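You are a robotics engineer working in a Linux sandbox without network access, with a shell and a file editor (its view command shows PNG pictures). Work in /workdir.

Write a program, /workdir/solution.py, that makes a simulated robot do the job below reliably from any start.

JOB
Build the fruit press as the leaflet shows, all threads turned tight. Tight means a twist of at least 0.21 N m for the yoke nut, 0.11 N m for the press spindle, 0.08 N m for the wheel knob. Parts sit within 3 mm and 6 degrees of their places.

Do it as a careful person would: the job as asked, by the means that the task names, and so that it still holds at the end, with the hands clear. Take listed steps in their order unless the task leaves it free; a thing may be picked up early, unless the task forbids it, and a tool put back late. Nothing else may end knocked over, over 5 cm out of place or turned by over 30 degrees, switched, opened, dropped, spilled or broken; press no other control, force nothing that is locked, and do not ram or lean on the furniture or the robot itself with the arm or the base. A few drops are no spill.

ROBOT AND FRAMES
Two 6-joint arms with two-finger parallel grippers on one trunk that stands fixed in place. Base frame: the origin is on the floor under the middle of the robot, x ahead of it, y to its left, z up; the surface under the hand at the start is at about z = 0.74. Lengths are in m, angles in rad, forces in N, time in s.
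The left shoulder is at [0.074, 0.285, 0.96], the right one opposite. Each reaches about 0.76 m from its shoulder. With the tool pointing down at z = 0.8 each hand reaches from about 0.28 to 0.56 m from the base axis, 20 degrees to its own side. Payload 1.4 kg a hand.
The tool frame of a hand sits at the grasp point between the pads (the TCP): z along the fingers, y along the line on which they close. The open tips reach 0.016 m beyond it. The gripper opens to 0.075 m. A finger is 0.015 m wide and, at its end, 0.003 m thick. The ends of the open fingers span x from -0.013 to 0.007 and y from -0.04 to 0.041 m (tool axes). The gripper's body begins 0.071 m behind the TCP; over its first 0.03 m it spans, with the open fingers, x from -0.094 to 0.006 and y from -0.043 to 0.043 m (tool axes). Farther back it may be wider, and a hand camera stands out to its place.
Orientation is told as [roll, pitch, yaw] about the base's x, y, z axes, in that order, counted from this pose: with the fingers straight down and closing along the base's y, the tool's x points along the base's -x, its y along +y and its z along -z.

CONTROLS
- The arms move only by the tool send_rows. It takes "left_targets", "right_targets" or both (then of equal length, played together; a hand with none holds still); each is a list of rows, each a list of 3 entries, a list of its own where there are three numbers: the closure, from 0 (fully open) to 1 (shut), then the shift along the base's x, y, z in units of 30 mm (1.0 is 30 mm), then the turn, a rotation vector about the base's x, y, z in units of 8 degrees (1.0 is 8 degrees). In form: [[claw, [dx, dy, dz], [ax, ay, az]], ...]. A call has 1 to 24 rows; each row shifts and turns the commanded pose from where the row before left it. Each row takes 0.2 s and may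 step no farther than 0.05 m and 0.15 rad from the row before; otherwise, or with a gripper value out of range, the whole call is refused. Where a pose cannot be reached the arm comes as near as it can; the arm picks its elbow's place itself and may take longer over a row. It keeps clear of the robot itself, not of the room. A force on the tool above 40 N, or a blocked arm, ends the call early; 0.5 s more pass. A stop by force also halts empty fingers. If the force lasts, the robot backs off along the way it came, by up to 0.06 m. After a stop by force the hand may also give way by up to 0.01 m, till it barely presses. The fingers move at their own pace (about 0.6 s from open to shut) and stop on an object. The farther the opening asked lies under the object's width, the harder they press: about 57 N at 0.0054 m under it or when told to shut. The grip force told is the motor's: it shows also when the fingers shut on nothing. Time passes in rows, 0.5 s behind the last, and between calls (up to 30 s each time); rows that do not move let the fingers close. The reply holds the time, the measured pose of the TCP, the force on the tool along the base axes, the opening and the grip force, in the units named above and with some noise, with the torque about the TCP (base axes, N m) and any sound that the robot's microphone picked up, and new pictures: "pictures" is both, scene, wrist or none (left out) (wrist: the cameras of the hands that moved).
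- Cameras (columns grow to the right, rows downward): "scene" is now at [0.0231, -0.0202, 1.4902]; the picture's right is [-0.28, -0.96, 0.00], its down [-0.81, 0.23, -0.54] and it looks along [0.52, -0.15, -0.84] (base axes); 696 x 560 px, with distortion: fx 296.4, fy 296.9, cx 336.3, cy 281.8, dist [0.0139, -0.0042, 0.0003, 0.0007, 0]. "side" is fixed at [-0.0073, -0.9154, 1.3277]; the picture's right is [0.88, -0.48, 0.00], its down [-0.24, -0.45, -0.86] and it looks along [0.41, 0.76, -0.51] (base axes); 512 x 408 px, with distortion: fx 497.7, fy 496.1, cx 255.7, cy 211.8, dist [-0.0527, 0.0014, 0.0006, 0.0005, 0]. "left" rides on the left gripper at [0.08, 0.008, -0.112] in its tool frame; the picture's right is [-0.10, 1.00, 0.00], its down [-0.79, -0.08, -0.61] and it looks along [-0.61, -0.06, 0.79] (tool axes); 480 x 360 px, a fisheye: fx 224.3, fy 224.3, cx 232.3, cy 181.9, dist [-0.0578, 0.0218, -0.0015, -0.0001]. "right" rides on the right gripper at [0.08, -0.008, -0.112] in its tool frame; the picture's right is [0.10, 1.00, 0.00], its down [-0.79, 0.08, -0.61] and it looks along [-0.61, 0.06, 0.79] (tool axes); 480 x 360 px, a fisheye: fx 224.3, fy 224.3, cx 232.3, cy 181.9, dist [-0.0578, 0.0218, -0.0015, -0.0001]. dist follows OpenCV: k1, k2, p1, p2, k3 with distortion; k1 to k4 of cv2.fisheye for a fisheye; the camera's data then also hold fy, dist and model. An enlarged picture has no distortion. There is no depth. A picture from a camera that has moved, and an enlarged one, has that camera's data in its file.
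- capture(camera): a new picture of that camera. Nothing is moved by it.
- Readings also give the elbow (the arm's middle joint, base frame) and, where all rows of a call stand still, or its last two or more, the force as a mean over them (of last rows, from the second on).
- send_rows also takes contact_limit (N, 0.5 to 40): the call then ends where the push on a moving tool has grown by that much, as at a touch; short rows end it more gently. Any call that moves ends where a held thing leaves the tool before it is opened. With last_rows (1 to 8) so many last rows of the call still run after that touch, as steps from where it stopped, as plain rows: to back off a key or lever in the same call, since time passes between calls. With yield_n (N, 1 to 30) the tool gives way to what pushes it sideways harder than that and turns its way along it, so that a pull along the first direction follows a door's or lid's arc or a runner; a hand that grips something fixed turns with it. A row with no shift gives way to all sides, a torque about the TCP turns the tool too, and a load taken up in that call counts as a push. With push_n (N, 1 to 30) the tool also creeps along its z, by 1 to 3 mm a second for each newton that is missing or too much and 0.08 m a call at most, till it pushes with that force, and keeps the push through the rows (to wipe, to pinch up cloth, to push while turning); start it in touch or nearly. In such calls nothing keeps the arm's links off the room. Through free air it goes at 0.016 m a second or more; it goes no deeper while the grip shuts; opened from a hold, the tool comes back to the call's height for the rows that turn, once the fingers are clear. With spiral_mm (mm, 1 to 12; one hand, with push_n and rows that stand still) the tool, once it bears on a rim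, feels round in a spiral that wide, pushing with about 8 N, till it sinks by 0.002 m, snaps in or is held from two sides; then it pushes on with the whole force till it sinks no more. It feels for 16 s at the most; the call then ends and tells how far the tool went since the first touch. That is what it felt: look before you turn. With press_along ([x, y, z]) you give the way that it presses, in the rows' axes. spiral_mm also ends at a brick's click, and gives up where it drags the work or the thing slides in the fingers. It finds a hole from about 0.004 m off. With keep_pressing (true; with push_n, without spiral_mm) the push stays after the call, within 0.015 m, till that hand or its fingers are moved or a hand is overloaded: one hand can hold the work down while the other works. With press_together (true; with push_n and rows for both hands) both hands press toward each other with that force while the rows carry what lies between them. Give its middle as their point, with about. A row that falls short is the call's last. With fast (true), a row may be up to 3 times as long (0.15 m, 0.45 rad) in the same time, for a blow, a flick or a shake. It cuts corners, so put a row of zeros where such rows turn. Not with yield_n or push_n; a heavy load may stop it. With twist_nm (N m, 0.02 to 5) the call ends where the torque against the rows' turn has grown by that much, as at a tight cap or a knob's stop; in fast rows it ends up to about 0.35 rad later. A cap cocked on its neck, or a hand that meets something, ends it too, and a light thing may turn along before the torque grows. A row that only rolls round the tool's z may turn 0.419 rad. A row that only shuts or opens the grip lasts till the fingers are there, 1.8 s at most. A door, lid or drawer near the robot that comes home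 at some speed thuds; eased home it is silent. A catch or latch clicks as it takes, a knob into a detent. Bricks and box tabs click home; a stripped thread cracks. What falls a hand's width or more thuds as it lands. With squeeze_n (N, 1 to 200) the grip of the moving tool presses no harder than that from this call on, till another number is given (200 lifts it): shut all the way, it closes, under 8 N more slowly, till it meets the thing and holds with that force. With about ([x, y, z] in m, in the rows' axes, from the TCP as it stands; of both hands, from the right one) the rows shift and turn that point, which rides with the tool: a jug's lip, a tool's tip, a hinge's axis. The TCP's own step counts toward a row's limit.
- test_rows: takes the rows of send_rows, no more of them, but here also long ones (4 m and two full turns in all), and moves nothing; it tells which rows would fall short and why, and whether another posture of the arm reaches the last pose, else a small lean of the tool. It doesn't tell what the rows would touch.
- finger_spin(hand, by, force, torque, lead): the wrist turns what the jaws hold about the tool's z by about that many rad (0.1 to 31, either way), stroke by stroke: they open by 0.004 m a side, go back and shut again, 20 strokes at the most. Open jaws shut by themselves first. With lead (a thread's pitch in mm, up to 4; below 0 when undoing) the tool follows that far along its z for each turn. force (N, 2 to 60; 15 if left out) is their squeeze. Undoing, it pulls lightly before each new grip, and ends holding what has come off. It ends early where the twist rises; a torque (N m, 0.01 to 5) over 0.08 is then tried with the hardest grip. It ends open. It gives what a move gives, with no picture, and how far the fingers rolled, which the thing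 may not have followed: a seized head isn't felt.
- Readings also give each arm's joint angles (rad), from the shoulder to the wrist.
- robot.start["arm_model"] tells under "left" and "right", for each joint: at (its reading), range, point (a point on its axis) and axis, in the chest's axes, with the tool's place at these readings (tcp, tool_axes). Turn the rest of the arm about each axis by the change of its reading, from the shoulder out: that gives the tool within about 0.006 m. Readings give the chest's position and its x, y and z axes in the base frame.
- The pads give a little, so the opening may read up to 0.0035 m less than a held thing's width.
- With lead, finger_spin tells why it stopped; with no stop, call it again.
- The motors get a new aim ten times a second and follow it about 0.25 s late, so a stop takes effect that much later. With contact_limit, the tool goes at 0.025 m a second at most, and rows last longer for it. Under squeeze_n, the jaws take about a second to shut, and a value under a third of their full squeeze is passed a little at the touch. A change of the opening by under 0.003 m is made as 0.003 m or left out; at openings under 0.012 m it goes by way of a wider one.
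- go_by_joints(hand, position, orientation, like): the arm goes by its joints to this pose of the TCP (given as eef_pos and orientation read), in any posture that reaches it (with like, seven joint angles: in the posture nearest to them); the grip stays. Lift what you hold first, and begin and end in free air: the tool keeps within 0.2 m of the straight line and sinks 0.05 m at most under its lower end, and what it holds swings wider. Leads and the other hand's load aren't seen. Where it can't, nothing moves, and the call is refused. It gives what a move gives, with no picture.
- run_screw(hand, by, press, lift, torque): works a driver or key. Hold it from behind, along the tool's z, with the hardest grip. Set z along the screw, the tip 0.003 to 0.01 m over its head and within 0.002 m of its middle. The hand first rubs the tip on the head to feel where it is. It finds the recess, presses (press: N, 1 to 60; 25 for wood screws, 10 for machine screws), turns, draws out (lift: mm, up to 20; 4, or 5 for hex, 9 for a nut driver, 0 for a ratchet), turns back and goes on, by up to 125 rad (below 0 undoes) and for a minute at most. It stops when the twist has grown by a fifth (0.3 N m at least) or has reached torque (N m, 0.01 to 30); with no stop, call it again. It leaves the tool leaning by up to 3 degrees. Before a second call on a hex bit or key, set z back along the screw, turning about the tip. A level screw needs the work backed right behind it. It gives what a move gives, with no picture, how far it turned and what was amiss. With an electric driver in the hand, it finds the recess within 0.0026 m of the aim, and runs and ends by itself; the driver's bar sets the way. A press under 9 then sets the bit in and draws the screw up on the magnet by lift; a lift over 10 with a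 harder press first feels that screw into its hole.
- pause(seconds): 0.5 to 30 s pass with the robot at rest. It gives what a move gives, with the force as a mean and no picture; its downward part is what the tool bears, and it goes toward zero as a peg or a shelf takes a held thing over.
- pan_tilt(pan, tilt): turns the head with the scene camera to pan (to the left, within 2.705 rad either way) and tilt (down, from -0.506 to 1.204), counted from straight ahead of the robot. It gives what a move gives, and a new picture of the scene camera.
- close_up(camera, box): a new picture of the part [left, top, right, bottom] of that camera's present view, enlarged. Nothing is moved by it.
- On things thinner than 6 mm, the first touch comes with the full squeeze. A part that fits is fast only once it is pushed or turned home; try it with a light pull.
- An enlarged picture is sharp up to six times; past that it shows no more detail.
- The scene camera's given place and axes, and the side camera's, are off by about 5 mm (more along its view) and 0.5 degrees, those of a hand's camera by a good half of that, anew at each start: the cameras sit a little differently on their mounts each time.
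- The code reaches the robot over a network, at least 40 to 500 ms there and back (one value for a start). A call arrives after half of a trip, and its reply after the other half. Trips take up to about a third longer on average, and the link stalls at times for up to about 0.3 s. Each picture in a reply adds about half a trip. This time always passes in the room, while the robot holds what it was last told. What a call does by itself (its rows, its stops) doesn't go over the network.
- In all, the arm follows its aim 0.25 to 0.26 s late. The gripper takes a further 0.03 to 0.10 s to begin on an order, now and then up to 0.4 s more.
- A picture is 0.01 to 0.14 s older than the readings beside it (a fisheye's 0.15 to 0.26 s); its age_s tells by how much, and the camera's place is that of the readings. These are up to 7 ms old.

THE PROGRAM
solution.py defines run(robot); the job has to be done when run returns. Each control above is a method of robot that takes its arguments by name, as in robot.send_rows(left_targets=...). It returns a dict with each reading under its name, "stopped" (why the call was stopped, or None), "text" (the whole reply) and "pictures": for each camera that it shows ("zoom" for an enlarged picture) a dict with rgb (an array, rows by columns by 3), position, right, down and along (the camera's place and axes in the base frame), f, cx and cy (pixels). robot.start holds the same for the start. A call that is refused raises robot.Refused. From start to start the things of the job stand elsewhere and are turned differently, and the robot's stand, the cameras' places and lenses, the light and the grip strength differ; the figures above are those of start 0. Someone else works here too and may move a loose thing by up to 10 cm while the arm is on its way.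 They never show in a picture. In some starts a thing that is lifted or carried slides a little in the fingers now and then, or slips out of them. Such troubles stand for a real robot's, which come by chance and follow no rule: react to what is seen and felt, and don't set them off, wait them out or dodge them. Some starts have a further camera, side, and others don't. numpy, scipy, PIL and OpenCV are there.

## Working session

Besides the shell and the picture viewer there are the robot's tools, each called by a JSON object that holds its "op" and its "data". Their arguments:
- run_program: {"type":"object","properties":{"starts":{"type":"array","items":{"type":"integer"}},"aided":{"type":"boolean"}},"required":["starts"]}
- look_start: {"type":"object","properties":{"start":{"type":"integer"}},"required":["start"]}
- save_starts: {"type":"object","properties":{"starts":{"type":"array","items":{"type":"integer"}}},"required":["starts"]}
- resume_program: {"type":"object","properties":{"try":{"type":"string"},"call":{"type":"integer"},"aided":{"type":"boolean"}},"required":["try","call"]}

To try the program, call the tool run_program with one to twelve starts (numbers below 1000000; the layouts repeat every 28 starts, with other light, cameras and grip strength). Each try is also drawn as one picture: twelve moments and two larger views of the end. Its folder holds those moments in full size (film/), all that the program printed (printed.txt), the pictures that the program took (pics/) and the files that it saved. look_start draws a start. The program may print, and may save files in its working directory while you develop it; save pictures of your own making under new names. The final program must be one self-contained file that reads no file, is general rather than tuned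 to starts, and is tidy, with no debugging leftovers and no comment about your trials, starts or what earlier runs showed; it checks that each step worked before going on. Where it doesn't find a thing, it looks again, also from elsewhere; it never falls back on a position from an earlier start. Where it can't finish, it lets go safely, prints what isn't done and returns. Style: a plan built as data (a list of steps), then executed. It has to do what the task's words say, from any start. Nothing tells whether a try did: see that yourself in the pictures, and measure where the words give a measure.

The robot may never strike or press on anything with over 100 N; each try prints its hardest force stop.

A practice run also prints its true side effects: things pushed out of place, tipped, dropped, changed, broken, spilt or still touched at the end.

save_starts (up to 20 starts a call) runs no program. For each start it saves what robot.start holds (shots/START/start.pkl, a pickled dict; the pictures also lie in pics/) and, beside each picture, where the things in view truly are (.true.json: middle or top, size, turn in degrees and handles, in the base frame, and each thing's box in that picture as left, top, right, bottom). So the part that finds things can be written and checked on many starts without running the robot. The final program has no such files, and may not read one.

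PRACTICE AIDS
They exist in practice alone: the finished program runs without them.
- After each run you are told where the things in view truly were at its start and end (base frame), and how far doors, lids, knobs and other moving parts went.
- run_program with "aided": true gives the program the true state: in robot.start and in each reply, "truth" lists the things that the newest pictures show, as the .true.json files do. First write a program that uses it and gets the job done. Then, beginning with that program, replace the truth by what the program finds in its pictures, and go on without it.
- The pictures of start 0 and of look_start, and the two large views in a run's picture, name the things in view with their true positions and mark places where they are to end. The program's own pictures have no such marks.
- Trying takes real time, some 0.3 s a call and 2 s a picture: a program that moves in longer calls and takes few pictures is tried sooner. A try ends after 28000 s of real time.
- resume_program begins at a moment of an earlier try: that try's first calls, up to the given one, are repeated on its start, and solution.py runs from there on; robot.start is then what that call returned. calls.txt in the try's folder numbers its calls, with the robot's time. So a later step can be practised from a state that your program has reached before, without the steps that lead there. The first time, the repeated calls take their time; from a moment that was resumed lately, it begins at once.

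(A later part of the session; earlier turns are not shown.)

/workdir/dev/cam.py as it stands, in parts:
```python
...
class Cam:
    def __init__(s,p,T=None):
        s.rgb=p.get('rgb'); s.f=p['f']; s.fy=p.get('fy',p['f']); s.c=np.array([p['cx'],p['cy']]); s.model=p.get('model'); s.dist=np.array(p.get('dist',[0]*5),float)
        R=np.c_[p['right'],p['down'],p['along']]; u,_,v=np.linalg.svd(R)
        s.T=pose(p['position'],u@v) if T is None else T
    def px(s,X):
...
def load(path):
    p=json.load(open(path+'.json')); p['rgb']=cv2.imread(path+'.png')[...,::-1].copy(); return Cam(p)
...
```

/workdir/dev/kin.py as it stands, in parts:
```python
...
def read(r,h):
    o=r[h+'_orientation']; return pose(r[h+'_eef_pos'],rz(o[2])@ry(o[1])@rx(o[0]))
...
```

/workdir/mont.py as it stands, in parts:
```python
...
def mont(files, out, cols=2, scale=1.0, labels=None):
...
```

View /workdir/v/a.png

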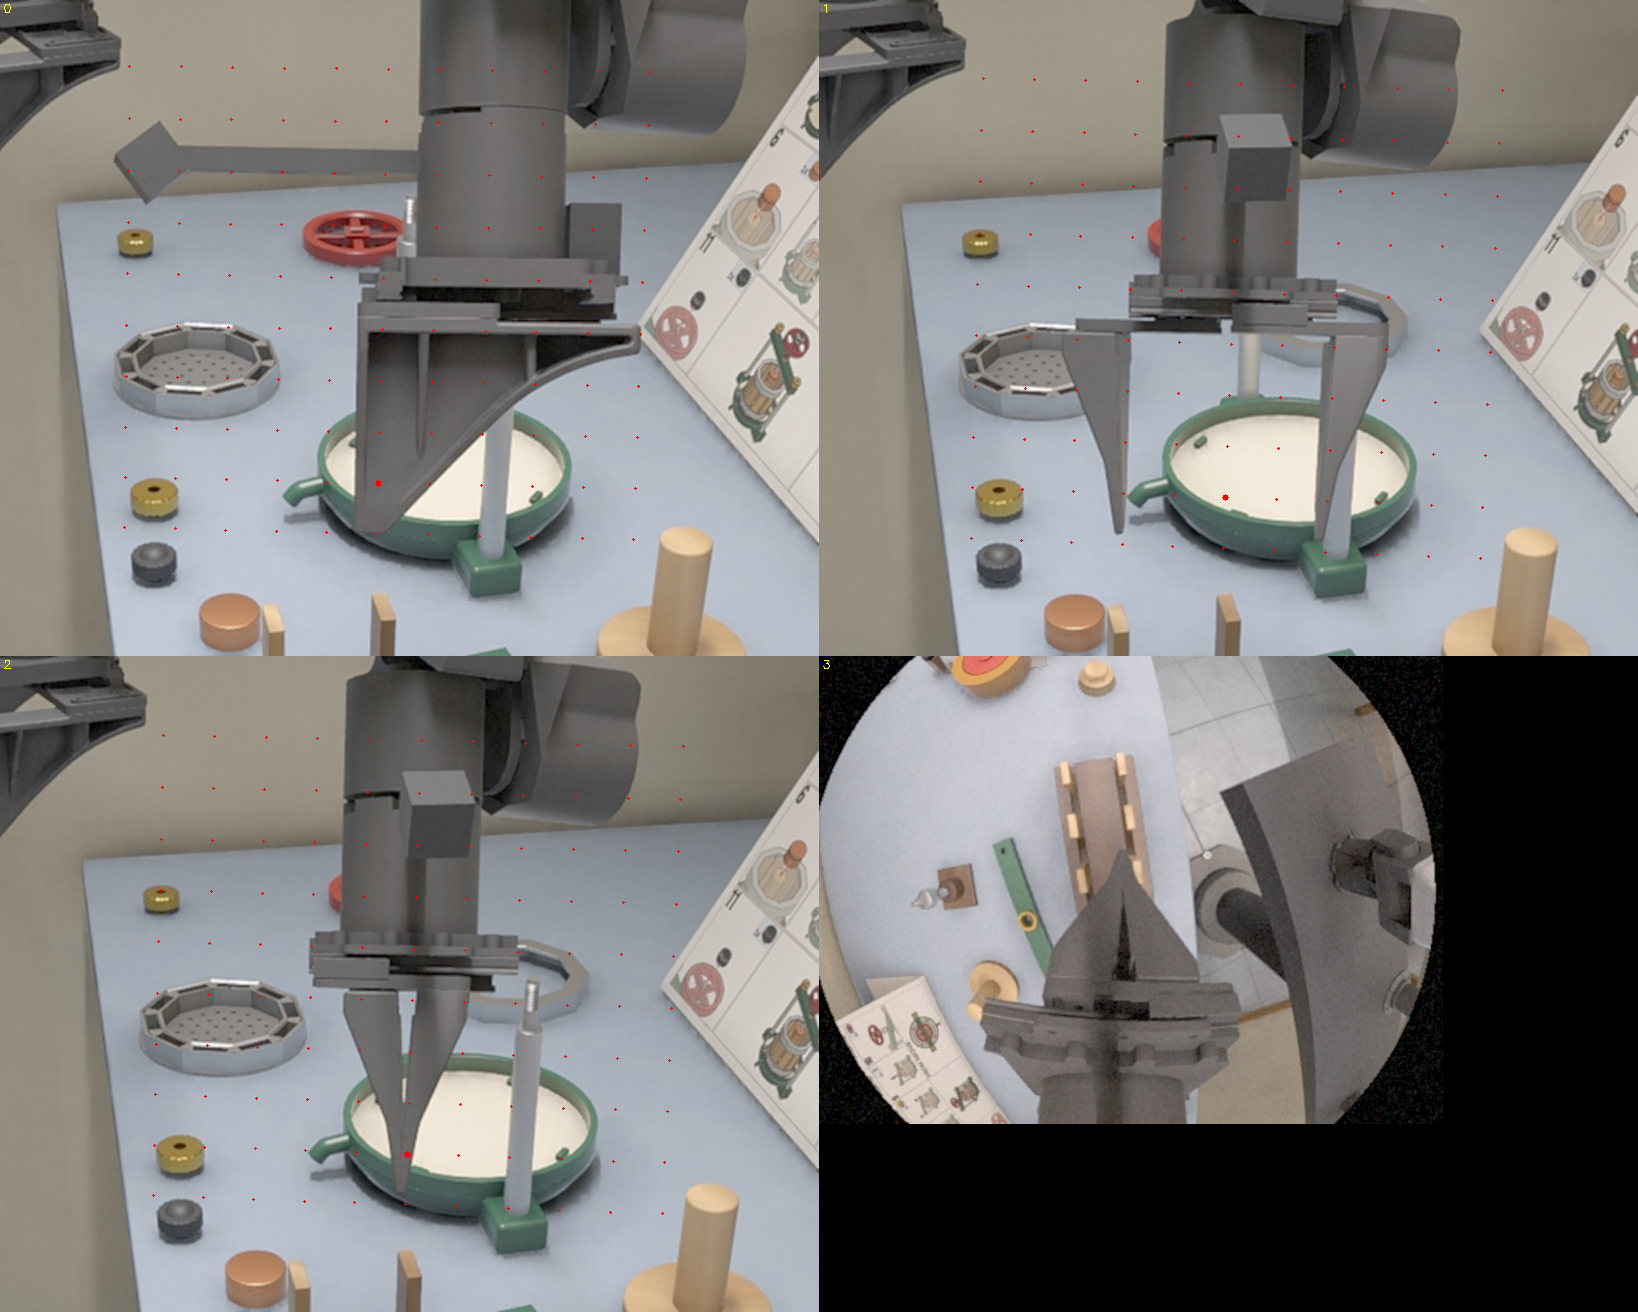

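```bash
mkdir -p /workdir/src; cd /workdir/src; cat > a_geometry.py <<'E'
"""Builds the fruit press of the leaflet with a two-armed robot.

Every part has a solid model whose edges are fitted to the pictures. The head camera finds the parts; the hand
cameras measure where a hand truly is, how a part lies in it and where it has to go. The job is a list of steps
(see make_plan); each step is checked before the next one begins.

Hand frame: origin at the grasp point, x away from the hand's camera, y along the closing line, z up the fingers.
"""
import itertools
from dataclasses import dataclass, field

import cv2
import numpy as np
from scipy.spatial import ConvexHull
from scipy.spatial.transform import Rotation

MM = 0.001
DEG = np.pi / 180
UP = np.array([0.0, 0.0, 1.0])
TABLE_Z = 0.74
HANDS = ('left', 'right')

inv = np.linalg.inv
norm = np.linalg.norm


class Failed(Exception):
    """Something that the job needs did not work."""


# ---------------------------------------------------------------- poses

def rx(a):
    c, s = np.cos(a), np.sin(a)
    return np.array([[1, 0, 0], [0, c, -s], [0, s, c]])


def ry(a):
    c, s = np.cos(a), np.sin(a)
    return np.array([[c, 0, s], [0, 1, 0], [-s, 0, c]])


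def rz(a):
    c, s = np.cos(a), np.sin(a)
    return np.array([[c, -s, 0], [s, c, 0], [0, 0, 1]])


def rexp(vector):
    return cv2.Rodrigues(np.array(vector, float))[0]


def rlog(R):
    return Rotation.from_matrix(R).as_rotvec()


def pose(p=(0, 0, 0), R=None):
    T = np.eye(4)
    T[:3, 3] = p
    if R is not None:
        T[:3, :3] = R
    return T


def flat(x, y, yaw=0.0, z=TABLE_Z):
    return pose((x, y, z), rz(yaw))


def shifted(T, by):
    return pose(T[:3, 3] + by, T[:3, :3])


def raised(T, by):
    return shifted(T, UP * by)


def apply(T, points):
    return np.asarray(points, float) @ T[:3, :3].T + T[:3, 3]


def offset(twist):
    return pose(twist[:3], rexp(twist[3:]))


def twist_of(T):
    return np.r_[T[:3, 3], rlog(T[:3, :3])]


def blend(A, B, share):
    turn = rlog(B[:3, :3] @ A[:3, :3].T)
    return pose(A[:3, 3] + share * (B[:3, 3] - A[:3, 3]), rexp(share * turn) @ A[:3, :3])


def yaw_of(T):
    return np.arctan2(T[1, 0] - T[0, 1], T[0, 0] + T[1, 1])


def tilt_of(T):
    return np.arccos(np.clip(T[2, 2], -1, 1))


def wrap(angle, period=2 * np.pi):
    return (angle + period / 2) % period - period / 2


def heading(angle):
    return np.array([np.cos(angle), np.sin(angle), 0.0])


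def bearing(vector):
    return np.arctan2(vector[1], vector[0])


# ---------------------------------------------------------------- arm kinematics
# Joints, alike for both arms: azimuth, shoulder, elbow, wrist pitch, wrist side tilt, roll.

SHOULDER = {'left': np.array([0.06, 0.3, 0.96]), 'right': np.array([0.06, -0.3, 0.96])}
WRIST = np.array([0.044, 0.0, 0.1663])
UPPER_ARM, FOREARM, FOREARM_BEND, WRIST_LINK = 0.264, np.hypot(0.245, 0.06), np.arctan2(0.245, 0.06), 0.074
JOINT_LOW = np.array([-2.58, -1.5359, 0.0349, -1.5359, -1.5359, -2.0595])
JOINT_HIGH = np.array([2.58, 2.0595, 3.0543, 1.5359, 1.5359, 2.0595])


def chain(hand, q):
    """The hand's pose, and a point on and the direction of each joint's axis."""
    turn, pitch = rz(q[0]), q[1] + q[2] + q[3] - np.pi
    shoulder = SHOULDER[hand] + turn @ [0.02, 0, 0]
    elbow = shoulder + turn @ ry(q[1]) @ UP * UPPER_ARM
    knuckle = elbow + turn @ ry(q[1] + q[2] - np.pi / 2 + FOREARM_BEND) @ UP * FOREARM
    link = turn @ ry(pitch)
    wrist = knuckle - link[:, 2] * WRIST_LINK
    R = link @ rx(q[4]) @ rz(q[5])
    points = np.array([SHOULDER[hand], shoulder, elbow, knuckle, wrist, wrist])
    axes = np.array([UP, turn[:, 1], turn[:, 1], turn[:, 1], link[:, 0], R[:, 2]])
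    return pose(wrist - R @ WRIST, R), points, axes


def forward(hand, q):
    return chain(hand, q)[0]


def inverse(hand, T):
    """Joint angles for a pose of the hand, or None beyond the arm's length."""
    wrist = apply(T, WRIST) - SHOULDER[hand]
    azimuth = bearing(wrist)
    M = rz(-azimuth) @ T[:3, :3]
    pitch = np.arctan2(M[0, 2], M[2, 2])
    x = np.hypot(wrist[0], wrist[1]) - 0.02 + WRIST_LINK * np.sin(pitch)
    z = wrist[2] + WRIST_LINK * np.cos(pitch)
    cosine = (x * x + z * z - UPPER_ARM ** 2 - FOREARM ** 2) / (2 * UPPER_ARM * FOREARM)
    if abs(cosine) > 1:
        return None
    bend = np.arccos(cosine)
    shoulder = np.arctan2(x, z) - np.arctan2(FOREARM * np.sin(bend), UPPER_ARM + FOREARM * cosine)
    elbow = bend - FOREARM_BEND + np.pi / 2
    return np.array([azimuth, shoulder, elbow, pitch + np.pi - shoulder - elbow,
                     -np.arcsin(np.clip(M[1, 2], -1, 1)), np.arctan2(M[1, 0], M[1, 1])])


def joint_room(hand, T):
    """How far the nearest joint is from its end (rad); below zero where the pose is out of reach."""
    q = inverse(hand, T)
    if q is None:
        return -1.0
    stretch = q[2] + FOREARM_BEND - np.pi / 2
    return min((q - JOINT_LOW).min(), (JOINT_HIGH - q).min(), (stretch - 0.15) / 3)

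E
cat > b_solids.py <<'E'

# ---------------------------------------------------------------- solid models (given in mm, kept in m)

EDGE_STEP = 1.2 * MM


def polygon(corners, apothem, phase=0.0):
    """A regular polygon; one of its sides faces the direction phase."""
    angles = phase + (np.arange(corners) + 0.5) * 2 * np.pi / corners
    return np.c_[np.cos(angles), np.sin(angles)] * apothem / np.cos(np.pi / corners)


def rectangle(length, width):
    return np.array([[1, 1], [-1, 1], [-1, -1], [1, -1]]) * [length / 2, width / 2]


def at(x=0.0, y=0.0, z=0.0, R=None):
    return pose(np.array([x, y, z]) * MM, R)


def line_points(a, b):
    count = max(1, int(norm(b - a) / EDGE_STEP))
    points = a + np.outer((np.arange(count) + 0.5) / count, b - a)
    return np.c_[points, np.tile((b - a) / norm(b - a), (count, 1))]


def outline_points(outline, z):
    if np.isscalar(outline):
        count = max(12, int(2 * np.pi * outline / EDGE_STEP))
        angles = np.arange(count) * 2 * np.pi / count
        c, s = np.cos(angles), np.sin(angles)
        return np.c_[outline * c, outline * s, np.full(count, z), -s, c, np.zeros(count)]
    corners = np.c_[outline, np.full(len(outline), z)]
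    return np.vstack([line_points(a, b) for a, b in zip(corners, np.roll(corners, -1, 0))])


def side_planes(outline, inscribed):
    if np.isscalar(outline):
        corners = 12 if outline < 10 * MM else 32
        outline = polygon(corners, outline * (np.cos(np.pi / corners) if inscribed else 1))
    along = np.roll(outline, -1, 0) - outline
    normals = np.c_[along[:, 1], -along[:, 0]] / norm(along, axis=1, keepdims=True)
    return np.c_[normals, np.zeros(len(outline)), -(normals * outline).sum(1)]


@dataclass
class Solid:
    """A convex body less an optional convex hole, both as planes (n, d) with n.p + d < 0 inside."""
    planes: np.ndarray
    hole: np.ndarray
    edges: np.ndarray        # rows of a point and a direction, on edges that show in pictures
    skin: np.ndarray         # points on its surface
    barrel: tuple = None     # ends and radius of a round side, whose outline depends on the view

    def __post_init__(self):
        self.centre = (self.skin.min(0) + self.skin.max(0)) / 2
        self.radius = norm(self.skin - self.centre, axis=1).max()

    def distance(self, points):
        """About how far the points lie outside."""
        d = (points @ self.planes[:, :3].T + self.planes[:, 3]).max(1)
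        if self.hole is not None:
            d = np.maximum(d, -(points @ self.hole[:, :3].T + self.hole[:, 3]).max(1))
        return d

    def hides(self, points, eye):
        """Which of the points it hides from the eye."""
        def span(planes, margin):
            start = points @ planes[:, :3].T + planes[:, 3] + margin
            rate = planes[:, :3] @ eye + planes[:, 3] + margin - start
            crossing = -start / np.where(np.abs(rate) < 1e-9, 1e-9, rate)
            return (np.where(rate <= -1e-9, crossing, 0).max(1).clip(0),
                    np.where(rate > -1e-9, crossing, 1).min(1).clip(max=1))
        enter, leave = span(self.planes, 0.15 * MM)
        inside = (leave - enter).clip(0)
        if self.hole is not None:
            hole_enter, hole_leave = span(self.hole, -0.15 * MM)
            inside -= (np.minimum(leave, hole_leave) - np.maximum(enter, hole_enter)).clip(0)
        return inside * norm(points - eye, axis=1) > 0.1 * MM


def prism(outline, z0, z1, hole=None, place=None, show='tbsTBS'):
    """An upright prism of a polygon or a circle (its radius).

    show names the edges to look for in pictures: top, bottom and side, in capitals those of the hole."""
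    place = np.eye(4) if place is None else place
    z0, z1 = z0 * MM, z1 * MM
    edges, skin, barrel = [np.zeros((0, 6))], [], None
    for shape, letters in ((outline, 'tbs'), (hole, 'TBS')):
        if shape is None:
            continue
        shape = shape * MM
        edges += [outline_points(shape, z) for z, letter in zip((z1, z0), letters) if letter in show]
        skin += [outline_points(shape, z)[::3, :3] for z in np.linspace(z0, z1, 2 + int((z1 - z0) / 0.006))]
        if letters[2] in show and not np.isscalar(shape):
            edges += [line_points(np.r_[corner, z0], np.r_[corner, z1]) for corner in shape]
        elif letters[2] == 's' and 's' in show:
            barrel = (apply(place, [0, 0, z0]), apply(place, [0, 0, z1]), shape)
    edges = np.vstack(edges)
    planes = np.vstack([side_planes(outline * MM, True), [0, 0, 1, -z1], [0, 0, -1, z0]])
    return Solid(planes @ inv(place), None if hole is None else side_planes(hole * MM, False) @ inv(place),
                 np.c_[apply(place, edges[:, :3]), edges[:, 3:] @ place[:3, :3].T],
                 apply(place, np.vstack(skin)), barrel)


def hull(corners, shown=()):
    """The convex hull of the corners; shown lists pairs of corners whose edge is to be looked for."""
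    corners = np.array(corners, float) * MM
    planes = np.unique(ConvexHull(corners).equations.round(7), axis=0)
    skin = np.vstack([line_points(a, b)[::4, :3] for a, b in itertools.combinations(corners, 2)] + [corners])
    skin = skin[(skin @ planes[:, :3].T + planes[:, 3]).max(1) > -0.2 * MM]
    skin = skin[np.unique((skin / 0.004).round(), axis=0, return_index=True)[1]]
    edges = np.vstack([np.zeros((0, 6))] + [line_points(corners[a], corners[b]) for a, b in shown])
    return Solid(planes, None, edges, np.vstack([skin, corners]))


class Shape:
    """A rigid union of solids. Its origin is the middle of its foot; it looks the same every 1/folds turn."""

    def __init__(self, solids, folds=1):
        self.solids, self.folds = solids, folds
        self.edges = np.vstack([solid.edges for solid in solids])
        self.skin = np.vstack([solid.skin for solid in solids])
        self.centre = (self.skin.min(0) + self.skin.max(0)) / 2
        self.radius = norm(self.skin - self.centre, axis=1).max()
        self.height = self.skin[:, 2].max()

    def edges_from(self, eye):
        rows = [self.edges]
        for low, high, radius in (solid.barrel for solid in self.solids if solid.barrel):
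            axis = (high - low) / norm(high - low)
            toward = eye - low - axis * np.dot(eye - low, axis)
            cosine = radius / max(norm(toward), 1e-9)
            if cosine < 0.7:
                toward /= norm(toward)
                for side in (-1, 1):
                    out = radius * (cosine * toward + side * np.sqrt(1 - cosine ** 2) * np.cross(axis, toward))
                    rows.append(line_points(low + out, high + out))
        return np.vstack(rows)

    def hides(self, points, eye):
        rays = points - eye
        rays /= norm(rays, axis=1, keepdims=True)
        hidden = np.zeros(len(points), bool)

        def passing(thing, among):
            toward = thing.centre - eye
            return among[toward @ toward - (rays[among] @ toward) ** 2 < thing.radius ** 2]
        near = passing(self, np.arange(len(points)))
        for solid in self.solids if len(near) else ():
            some = passing(solid, near[~hidden[near]])
            if len(some):
                hidden[some] = solid.hides(points[some], eye)
        return hidden

    def distance(self, points, within=0.03):
        """The least distance of the points from it, counted up to within."""
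        points = points[norm(points - self.centre, axis=1) < self.radius + within]
        least = within
        for solid in self.solids if len(points) else ():
            near = points[norm(points - solid.centre, axis=1) < solid.radius + within]
            if len(near):
                least = min(least, solid.distance(near).min())
        return least

E
cat > d_vision.py <<'E'

# ---------------------------------------------------------------- pictures

class View:
    """A picture with its camera."""

    def __init__(self, picture):
        self.rgb = picture['rgb']
        self.size = np.array(self.rgb.shape[1::-1])
        self.focal = np.array([picture['f'], picture.get('fy', picture['f'])])
        self.centre = np.array([picture['cx'], picture['cy']])
        self.model, self.dist = picture.get('model'), picture.get('dist')
        u, _, v = np.linalg.svd(np.c_[picture['right'], picture['down'], picture['along']])
        self.pose = pose(picture['position'], u @ v)
        smooth = cv2.GaussianBlur(self.rgb.astype(np.float32), (0, 0), 0.7)
        self.gx = cv2.Sobel(smooth, cv2.CV_32F, 1, 0, scale=1 / 8)
        self.gy = cv2.Sobel(smooth, cv2.CV_32F, 0, 1, scale=1 / 8)
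        self.faint = max(1.5, 1.7 * np.median(np.sqrt((self.gx ** 2 + self.gy ** 2).sum(2))[::3, ::3]))
        self._edge_maps = None

    def _pixels(self, local):
        k = self.dist
        if self.model == 'fisheye':
            r = norm(local[..., :2], axis=-1, keepdims=True) + 1e-12
            angle = np.arctan2(r, local[..., 2:])
            plane = local[..., :2] / r * angle * np.polyval([*k[::-1], 1], angle ** 2)
        else:
            plane = local[..., :2] / np.maximum(local[..., 2:], 1e-3)
            if self.model == 'radial':
                a, b = plane[..., :1], plane[..., 1:]
                r2 = np.minimum(a * a + b * b, 3)
                plane = plane * (1 + k[0] * r2 + k[1] * r2 * r2) + np.concatenate(
                    [2 * k[2] * a * b + k[3] * (r2 + 2 * a * a), k[2] * (r2 + 2 * b * b) + 2 * k[3] * a * b], -1)
        return plane * self.focal + self.centre

    def project(self, points):
        return self._pixels((np.asarray(points, float) - self.pose[:3, 3]) @ self.pose[:3, :3])

    def slopes(self, points):
        """The points' pixels, and how these move with the points (n by 2 by 3)."""
        pixels = self.project(points)
        return pixels, np.stack([(self.project(points + step) - pixels) / 1e-5 for step in np.eye(3) * 1e-5], -1)

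    def inside(self, pixels, border=3):
        within = ((pixels >= border) & (pixels <= self.size - 1 - border)).all(-1)
        if self.model == 'fisheye':
            within &= norm((pixels - self.centre) / self.focal, axis=-1) < 1.02
        return within

    def colours(self, pixels):
        where = np.clip(np.round(pixels).astype(int), 0, self.size - 1)
        return self.rgb[where[..., 1], where[..., 0]].astype(float)

    def _strength(self, across2, along2):
        power = np.maximum(across2 - 2 * along2, 0)
        return power / (power + 4 * self.faint ** 2) * (power > self.faint ** 2)

    def edges_across(self, pixels, normals, reach, keep=4):
        """The strongest edges on a line through each pixel: their offsets along the normal, and strengths."""
        steps = np.arange(-reach - 1, reach + 1.01, 0.5, dtype=np.float32)
        grid = (pixels[:, None] + steps[:, None] * normals[:, None]).astype(np.float32)
        gx, gy = (cv2.remap(g, grid, None, cv2.INTER_CUBIC) for g in (self.gx, self.gy))
        nx, ny = normals[:, :1, None].astype(np.float32), normals[:, 1:, None].astype(np.float32)
        across, along = ((gx * nx + gy * ny) ** 2).sum(2), ((gy * nx - gx * ny) ** 2).sum(2)
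        before, here, after = across[:, :-2], across[:, 1:-1], across[:, 2:]
        strength = self._strength(here, along[:, 1:-1]) * ((here >= before) & (here > after))
        where = steps[1:-1] + 0.25 * (after - before) / np.maximum(2 * here - before - after, 1e-6)
        best = np.argsort(-strength * (1 - 0.3 * (steps[1:-1] / reach) ** 2), 1)[:, :keep]
        return np.take_along_axis(where, best, 1).clip(-99, 99), np.take_along_axis(strength, best, 1)

    def edge_maps(self):
        """For eight directions, how much each pixel's neighbourhood stands out by an edge across that direction."""
        if self._edge_maps is None:
            xx, xy, yy = (self.gx ** 2).sum(2), (self.gx * self.gy).sum(2), (self.gy ** 2).sum(2)
            maps = []
            for angle in np.arange(8) * np.pi / 8:
                c, s = np.float32(np.cos(angle)), np.float32(np.sin(angle))
                across = c * c * xx + 2 * c * s * xy + s * s * yy
                edges = self._strength(across, 1.5 * (xx + yy - across)).astype(np.float32)
                near = cv2.GaussianBlur(cv2.dilate(edges, np.ones((3, 3))), (0, 0), 1.0)
                maps.append(near - 0.5 * cv2.blur(near, (21, 21)))
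            self._edge_maps = np.pad(np.array(maps), ((0, 0), (1, 1), (1, 1)))
        return self._edge_maps


# ---------------------------------------------------------------- fitting models to a picture

@dataclass(eq=False)
class Freedom:
    """How far something may lie from where it is thought to be: columns of spread are twists in the pivot frame."""
    pivot: np.ndarray
    spread: np.ndarray

    def motion(self, amounts):
        return self.pivot @ offset(self.spread @ amounts) @ inv(self.pivot)

    def rates(self, points):
        """How the points move with each column (n by 3 by columns)."""
        shifts, turns = self.pivot[:3, :3] @ self.spread[:3], self.pivot[:3, :3] @ self.spread[3:]
        return shifts + np.cross(turns.T, (points - self.pivot[:3, 3])[:, None]).transpose(0, 2, 1)


def freedom(pivot, shift_mm, turn_deg):
    spread = np.diag(np.r_[np.broadcast_to(shift_mm, 3) * MM, np.broadcast_to(turn_deg, 3) * DEG])
    return Freedom(pivot, spread[:, spread.any(0)])


@dataclass(eq=False)
class Item:
    """A shape in a fit. It moves with its freedoms; one that rides on the hand keeps its place in the picture."""
    shape: Shape
    pose: np.ndarray
    freedoms: tuple = ()
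    rides: bool = False
    seen: int = 0            # edge points in view
    match: float = 0.0       # share of them that lie on an edge of the picture


class Fit:
    """Moves a camera and some items, within their freedoms, till the items' edges lie on those of a picture."""
    SPACING = 3.0            # px between edge points
    NOISE = 1.2              # px; allows for errors that neighbouring points share

    def __init__(self, view, items, camera=None, screens=()):
        self.view, self.items, self.camera, self.screens = view, items, camera, list(screens)
        self.columns, count = {}, 0
        for free in ([camera] if camera else []) + [f for item in items for f in item.freedoms]:
            if free not in self.columns:
                self.columns[free] = slice(count, count + free.spread.shape[1])
                count += free.spread.shape[1]
        self.amounts, self.covariance, self.score = np.zeros(count), np.eye(count), 0.0

    def moved(self, free):
        return free.motion(self.amounts[self.columns[free]]) if free else np.eye(4)

    def pose_of(self, item):
        """The item's fitted pose; for one that rides, as it would be with the camera unmoved."""
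        T = item.pose
        for free in item.freedoms[::-1]:
            T = self.moved(free) @ T
        return T

    def _apparent(self, item):
        return self.pose_of(item) if item.rides else inv(self.moved(self.camera)) @ self.pose_of(item)

    def _sample(self):
        """Picks the edge points that are in view."""
        eye, poses = self.view.pose[:3, 3], [self._apparent(item) for item in self.items + self.screens]
        local, owner = [], []
        for index, (item, T) in enumerate(zip(self.items, poses)):
            edges = item.shape.edges_from(apply(inv(T), eye))
            scale = self.view.focal[0] / norm(apply(T, item.shape.centre) - eye)
            edges = edges[::max(1, int(round(self.SPACING / (scale * EDGE_STEP))))]
            points = apply(T, edges[:, :3])
            rays = (points - eye) / norm(points - eye, axis=1, keepdims=True)
            good = self.view.inside(self.view.project(points)) & (rays @ self.view.pose[:3, 2] > 0.2)
            good &= np.abs((rays * (edges[:, 3:] @ T[:3, :3].T)).sum(1)) < 0.96
            local.append(edges[good])
            owner.append(np.full(good.sum(), index))
        self.local, self.owner = np.vstack(local), np.concatenate(owner)
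        points, visible = self._points()[0], np.ones(len(self.owner), bool)
        for item, T in zip(self.items + self.screens, poses):
            back = inv(T)
            visible[visible] = ~item.shape.hides(apply(back, points[visible]), apply(back, eye))
        self.local, self.owner = self.local[visible], self.owner[visible]
        return len(self.owner) >= 8

    def _points(self):
        poses = np.array([self._apparent(item) for item in self.items])[self.owner]
        return (np.einsum('nij,nj->ni', poses[:, :3, :3], self.local[:, :3]) + poses[:, :3, 3],
                np.einsum('nij,nj->ni', poses[:, :3, :3], self.local[:, 3:]))

    def _linearise(self):
        """The points' pixels, the edges' normals there, and how the pixels move with the amounts."""
        points, directions = self._points()
        pixels, slopes = self.view.slopes(points)
        along = np.einsum('nij,nj->ni', slopes, directions)
        normals = np.c_[-along[:, 1], along[:, 0]] / (norm(along, axis=1, keepdims=True) + 1e-12)
        rates = np.zeros((len(points), 3, len(self.amounts)))
        camera = self.moved(self.camera)
        for index, item in enumerate(self.items):
            mine = np.flatnonzero(self.owner == index)
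            for free in item.freedoms if len(mine) else ():
                rates[mine, :, self.columns[free]] = (free.rates(points[mine]) if item.rides else
                                                      camera[:3, :3].T @ free.rates(apply(camera, points[mine])))
        if self.camera:
            fixed = ~np.array([item.rides for item in self.items])[self.owner]
            rates[fixed, :, self.columns[self.camera]] = -self.camera.rates(points[fixed])
        return pixels, normals, slopes @ rates

    def refine(self, reaches=(5, 2.5), resample=True):
        """Pulls the edges onto those of the picture, from as many pixels away as the first reach."""
        for reach in reaches:
            if resample and not self._sample():
                self.score = 0.0
                for item in self.items:
                    item.seen, item.match = 0, 0.0
                return self
            pixels, normals, rates = self._linearise()
            where, strength = self.view.edges_across(pixels, normals, reach)
            J, start = np.einsum('ni,nik->nk', normals, rates), self.amounts.copy()
            for width in np.geomspace(reach / 1.7, 0.7, 7):
                misses = where - (J @ (self.amounts - start))[:, None]
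                pull = strength * np.exp(-0.5 * (misses / width) ** 2)
                weight = pull.sum(1) / (pull.sum(1) + 0.15) / max(self.NOISE, width) ** 2
                miss = (pull * misses).sum(1) / (pull.sum(1) + 1e-9)
                information = J.T @ (J * weight[:, None]) + np.eye(len(start))
                self.amounts = self.amounts + np.linalg.solve(information, J.T @ (weight * miss) - self.amounts)
        self.covariance = inv(information)
        misses = where - (J @ (self.amounts - start))[:, None]
        self.hits = (np.minimum(2 * strength, 1) * np.exp(-0.5 * (misses / 0.9) ** 2)).max(1)
        self.score = self.hits.sum() - 0.25 * len(self.hits) - 0.5 * self.amounts @ self.amounts
        for index, item in enumerate(self.items):
            mine = self.hits[self.owner == index]
            item.seen, item.match = len(mine), mine.mean() if len(mine) else 0.0
        return self

    def search(self, tries=4, budget=12000):
        """Tries a grid over the freedoms that move the picture most, then refines the best places."""
        if not self._sample():
            return self.refine()
        pixels, normals, rates = (a[::max(1, len(self.owner) // 350)] for a in self._linearise())
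        _, sizes, ways = np.linalg.svd(rates.reshape(-1, len(self.amounts)) / np.sqrt(len(pixels)), False)
        step = 2.0
        while np.prod(2 * np.floor(3 * sizes / step) + 1) > budget:
            step *= 1.1
        counts = np.floor(3 * sizes / step).astype(int)
        used = np.flatnonzero(counts)
        if not len(used):
            return self.refine()
        grid = np.array(list(itertools.product(*(range(-n, n + 1) for n in counts[used]))), float)
        grid = grid[norm(grid * step / sizes[used], axis=1) < 3.3]
        amounts = grid * step / sizes[used] @ ways[used]
        shifts = (rates @ ways[used].T * step / sizes[used]).astype(np.float32) @ grid.T.astype(np.float32)
        columns, rows = (np.clip(shifts[:, k] + (pixels[:, k, None] + 1.5).astype(np.float32), 0,
                                 self.view.size[k] + 1).astype(np.int32) for k in (0, 1))
        direction = np.round(np.arctan2(normals[:, 1], normals[:, 0]) / (np.pi / 8)).astype(int) % 8
        scores = self.view.edge_maps()[direction[:, None], rows, columns].mean(0) - 0.002 * (amounts ** 2).sum(1)
        start, results, top = self.amounts, [], scores.max()
        for _ in range(tries):
            best = scores.argmax()
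            if results and scores[best] < 0.7 * top:
                break
            self.amounts = start + amounts[best]
            self.refine((max(4, 1.5 * step), 2.5), resample=False)
            results.append((self.score, self.amounts))
            scores[norm(grid - grid[best], axis=1) < 2.5] = -9
        self.amounts = max(results, key=lambda result: result[0])[1]
        return self.refine((3, 2))

    def doubt(self, item, point):
        """The uncertainty (m) of a point of an item, given in its frame, as seen from the camera."""
        where = apply(self._apparent(item), point)[None]
        rates = np.zeros((3, len(self.amounts)))
        for free in item.freedoms:
            rates[:, self.columns[free]] = free.rates(where)[0]
        if self.camera and not item.rides:
            rates[:, self.columns[self.camera]] = -self.camera.rates(where)[0]
        return np.sqrt(np.linalg.eigvalsh(rates @ self.covariance @ rates.T)[-1])

E
cd ../dev; cat > shapes_p.py <<'E'
import sys
for f in ('a_geometry','b_solids','d_vision'): exec(open(f'/workdir/src/{f}.py').read())
np.set_printoptions(precision=4,suppress=True,linewidth=170)
P0=dict(
 base=dict(R=80,Ri=76,rim=26,rim0=17,floor=13,post=93,rp=7,sh=144,rs=4,top=172,bl=108,bw=28,bh=20,lug=65,lw=4,ll=10,lh=17),
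 sieve=dict(R=60.5,d=3,ao=56.5,aoi=55,ai=41.5,aio=43,h=18,wh=16,ws=13,r1=10.5,r2=21,r3=32,dot=1.8),
 hoop=dict(ao=58.5,ai=44,h=15,t=12,sk=53),
 stave=dict(t=8,w=24,h=76),
 rack=dict(L=275,W=93,h=22,g=28,gw=9,f=8),
 block=dict(R=40.5,d=13,r=13.5,h=84),
 cap=dict(R=17.3,h=17),
 yoke=dict(L=214,W=26,h=17,rb=12.7,hb=24,rh=8,re=4.2,e=93),
 nut=dict(R=14.7,h=13,r=4),
 knob=dict(R=13.2,h=13,r=9),
 wheel=dict(R=45,Ri=36,h=10,sq=10,hub=18,hh=12,sw=6,s0=2,s1=9),
 holder=dict(W=60,d=7,R=15,h=34,r=6.5),
 spindle=dict(r=5.5,t0=33,rt=7,h0=55,h1=76,a=11,s=10,s1=88,rs=3,top=103),
)
def build(name,p):
    g=type('o',(),p)
    if name=='base':
        S=[prism(g.R,g.rim0,g.rim,g.Ri,show='tT'),prism(g.Ri,3,g.floor,show='t')]
        S[0]=prism(g.R,g.floor-3,g.rim,g.Ri,show='tT')
        for s in(-1,1):
            S+=[prism(rectangle(g.bl-78,g.bw),0,g.bh,place=at(s*(g.bl+78)/2),show='tb'),prism(g.rp,g.bh,g.sh,place=at(s*g.post)),prism(g.rs,g.sh,g.top,place=at(s*g.post),show='ts')]
        for k in range(4): S.append(prism(rectangle(g.lw,g.ll),g.floor,g.lh,place=pose(R=rz(np.pi/4+k*np.pi/2))@at(g.lug),show='tb'))
        S.append(prism(5,0,20,place=at(0,-80,17,rx(np.pi/2)),show='s'))
        return Shape(S)
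    if name=='sieve':
        S=[prism(g.R,0,g.d,show='t'),prism(polygon(10,g.ao),g.d,g.h,polygon(10,g.aoi),show='tbsT'),prism(polygon(10,g.aio),g.d,g.h,polygon(10,g.ai),show='tTBS')]
        for k in range(10):
            c,s=np.cos(np.pi/5),np.sin(np.pi/5); q=np.array([[44.5,g.ws],[53.5,g.ws]]); m=q*[1,-1]@np.array([[c,s],[-s,c]])
            S.append(prism(np.array([q[0],q[1],m[1],m[0]]),g.d,g.wh,place=pose(R=rz(k*np.pi/5)),show='t'))
        if p.get('dots',1):
          for r,n in((g.r1,6),(g.r2,12),(g.r3,18)):
            for k in range(n): S.append(prism(g.dot,g.d,g.d+.1,place=pose(R=rz(k*2*np.pi/n))@at(r),show='t'))
        return Shape(S,2)
    if name=='hoop': return Shape([prism(polygon(10,g.ao),g.t,g.h,polygon(10,g.ai),show='tTB'),prism(polygon(10,g.ao),0,g.t,polygon(10,g.sk),show='bs')],10)
    if name=='stave': return Shape([prism(rectangle(g.t,g.w),0,g.h)],2)
    if name=='rack':
        a=g.g-g.gw/2; b=g.g+g.gw/2
        return Shape([prism(rectangle(g.W,g.L),0,g.f,show='b'),prism(rectangle(2*a,g.L),g.f,g.h,show='ts')]+[prism(rectangle(g.W/2-b,g.L),g.f,g.h,place=at(s*(g.W/2+b)/2),show='ts') for s in(-1,1)],2)
    if name=='block': return Shape([prism(g.R,0,g.d),prism(g.r,g.d,g.h)],0)
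    if name=='cap': return Shape([prism(g.R,0,g.h)],0)
    if name=='yoke': return Shape([prism(rectangle(g.L,g.W),0,g.h),prism(g.rb,g.h,g.hb,g.rh,show='tbsT')]+[prism(g.re,g.h-1,g.h,place=at(s*g.e),show='t') for s in(-1,1)],2)
    if name=='nut': return Shape([prism(g.R,0,g.h,g.r,show='tbsT')],0)
    if name=='knob': return Shape([prism(g.R,0,g.h),prism(g.r,g.h-1,g.h,show='t')],0)
    if name=='wheel': return Shape([prism(g.R,0,g.h,g.Ri),prism(rectangle(g.hub,g.hub),0,g.hh,rectangle(g.sq,g.sq),show='tbsT')]+[prism(rectangle(28,g.sw),g.s0,g.s1,place=pose(R=rz(k*np.pi/2))@at(22.5),show='tb') for k in range(4)],4)
    if name=='holder': return Shape([prism(rectangle(g.W,g.W),0,g.d,show='tb'),prism(g.R,g.d,g.h,g.r,show='tbsT')],4)
    if name=='spindle': return Shape([prism(g.r,0,g.t0,show='bs'),prism(g.rt,g.t0,g.h0,show='bs'),prism(polygon(6,g.a,p.get('ph',0)),g.h0,g.h1),prism(rectangle(g.s,g.s),g.h1,g.s1),prism(g.rs,g.s1,g.top)],2)
def finger(w,s):
    y=lambda v: s*(w*500+v)
    sec=lambda z,x1,t: [(-7,y(0),z),(x1,y(0),z),(-7,y(t),z),(x1,y(t),z)]
    return [hull(sec(-16,4,2.8)+sec(12,29,8)),hull(sec(12,29,8)+sec(50,72,24)+sec(62,95,24))]
def gripper(w): return Shape(finger(w,1)+finger(w,-1)+[prism(rectangle(100,84),62,87,place=at(44),show=''),prism(29,87,190,place=at(44),show='')])
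def draw(F,k=2,gamma=0.7):
    im=cv2.resize((255*(F.view.rgb[...,::-1]/255.)**gamma).astype('uint8'),None,fx=k,fy=k,interpolation=cv2.INTER_CUBIC)
    if len(getattr(F,'owner',[])):
        px=F.view.project(F._points()[0]); hits=F.hits if len(getattr(F,'hits',[]))==len(px) else np.zeros(len(px))
        for u,h in zip(px,hits):
            cv2.circle(im,tuple(int(v) for v in ((u+.5)*k-.5)*16),12,(0,255,0) if h>.5 else (0,0,255),-1,cv2.LINE_AA,4)
    return im
import json
def loadpic(path):
    p=json.load(open(path+'.json')); p['rgb']=cv2.imread(path+'.png')[...,::-1].copy(); return p
E
cat > t2.py <<'E'
from shapes_p import *
import time; sys.path.insert(0,'..'); import mont,pickle
SH={n:build(n,p) for n,p in P0.items()}
O=dict(base=('base',flat(.535,-.130,-106*DEG)),sieve=('sieve',flat(.468,.095,91*DEG)),hoop=('hoop',flat(.692,.064,-122*DEG)),block=('block',flat(.55,-.335)),cap=('cap',flat(.349,-.192)),yoke=('yoke',flat(.438,-.398,-99*DEG)),rack=('rack',flat(.3153,-.406,-19*DEG)),
 nut1=('nut',flat(.364,-.049)),nut2=('nut',flat(.52,.325)),knob=('knob',flat(.335,-.116)),wheel=('wheel',flat(.69,.25,-10*DEG)),holder=('holder',flat(.516,-.484,-17*DEG)),spindle=('spindle',flat(.516,-.484,0,.747)))
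for i,(a,b) in enumerate([(a,b) for a in(-28,28) for b in(110,55,0,-55,-110)]): O[f'stave{i}']=('stave',O['rack'][1]@at(a,b,8))
ims=[]
for n in range(55,62):
    v=View(loadpic(f'../runs/003_start0/pics/0{n}_zoom'))
    items=[Item(SH[s],T,(freedom(T,(1,1,0),(0,0,3)),)) for s,T in O.values()]
    t=time.time(); F=Fit(v,items,freedom(v.pose,5,.5)).search(); print(n,time.time()-t,twist_of(inv(v.pose)@F.moved(F.camera)@v.pose),{k:(i.seen,round(float(i.match),2)) for k,i in zip(O,items) if i.seen and 'stave' not in k})
    ims.append(draw(F,1.4))
mont.mont([ims[i] for i in (0,1,3,4,5,6)],'../v/a.png',2,1)
pickle.dump(O,open('O0.pkl','wb'))
E
python3 t2.py
```

```text
55 0.4249417781829834 [-0.0045 -0.0026 -0.0016 -0.0034  0.0124 -0.0023] {'base': (2024, 0.53), 'sieve': (124, 0.8), 'hoop': (19, 0.7), 'block': (307, 0.68), 'cap': (59, 0.94), 'yoke': (114, 0.7)}
56 0.2716519832611084 [ 0.0017 -0.0093 -0.012  -0.0096  0.0031  0.0068] {'block': (541, 0.8), 'yoke': (819, 0.75), 'rack': (512, 0.61), 'holder': (452, 0.68), 'spindle': (313, 0.27)}
57 0.40450477600097656 [ 0.0118 -0.0328 -0.0234 -0.0335 -0.012   0.0185] {'block': (62, 0.72), 'yoke': (791, 0.81), 'rack': (1520, 0.58)}
58 0.20359325408935547 [-0.0067 -0.0063 -0.0066 -0.0102  0.0137 -0.0073] {'base': (319, 0.75), 'cap': (166, 0.82), 'yoke': (123, 0.37), 'rack': (298, 0.69), 'nut1': (157, 0.72), 'knob': (173, 0.73)}
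59 0.30043458938598633 [-0.0032 -0.0038  0.0116 -0.0053  0.0068 -0.0009] {'base': (372, 0.54), 'sieve': (2257, 0.77), 'hoop': (71, 0.84), 'nut1': (32, 0.57), 'wheel': (211, 0.56)}
60 0.2312009334564209 [ 0.0077 -0.0021 -0.001   0.     -0.0006 -0.0085] {'base': (726, 0.5), 'sieve': (203, 0.85), 'hoop': (858, 0.63), 'wheel': (593, 0.43)}
61 0.18210482597351074 [-0.0066 -0.0108  0.0064 -0.0086  0.0097 -0.0122] {'sieve': (712, 0.81), 'hoop': (322, 0.61), 'nut2': (158, 0.72), 'wheel': (1011, 0.46)}
```

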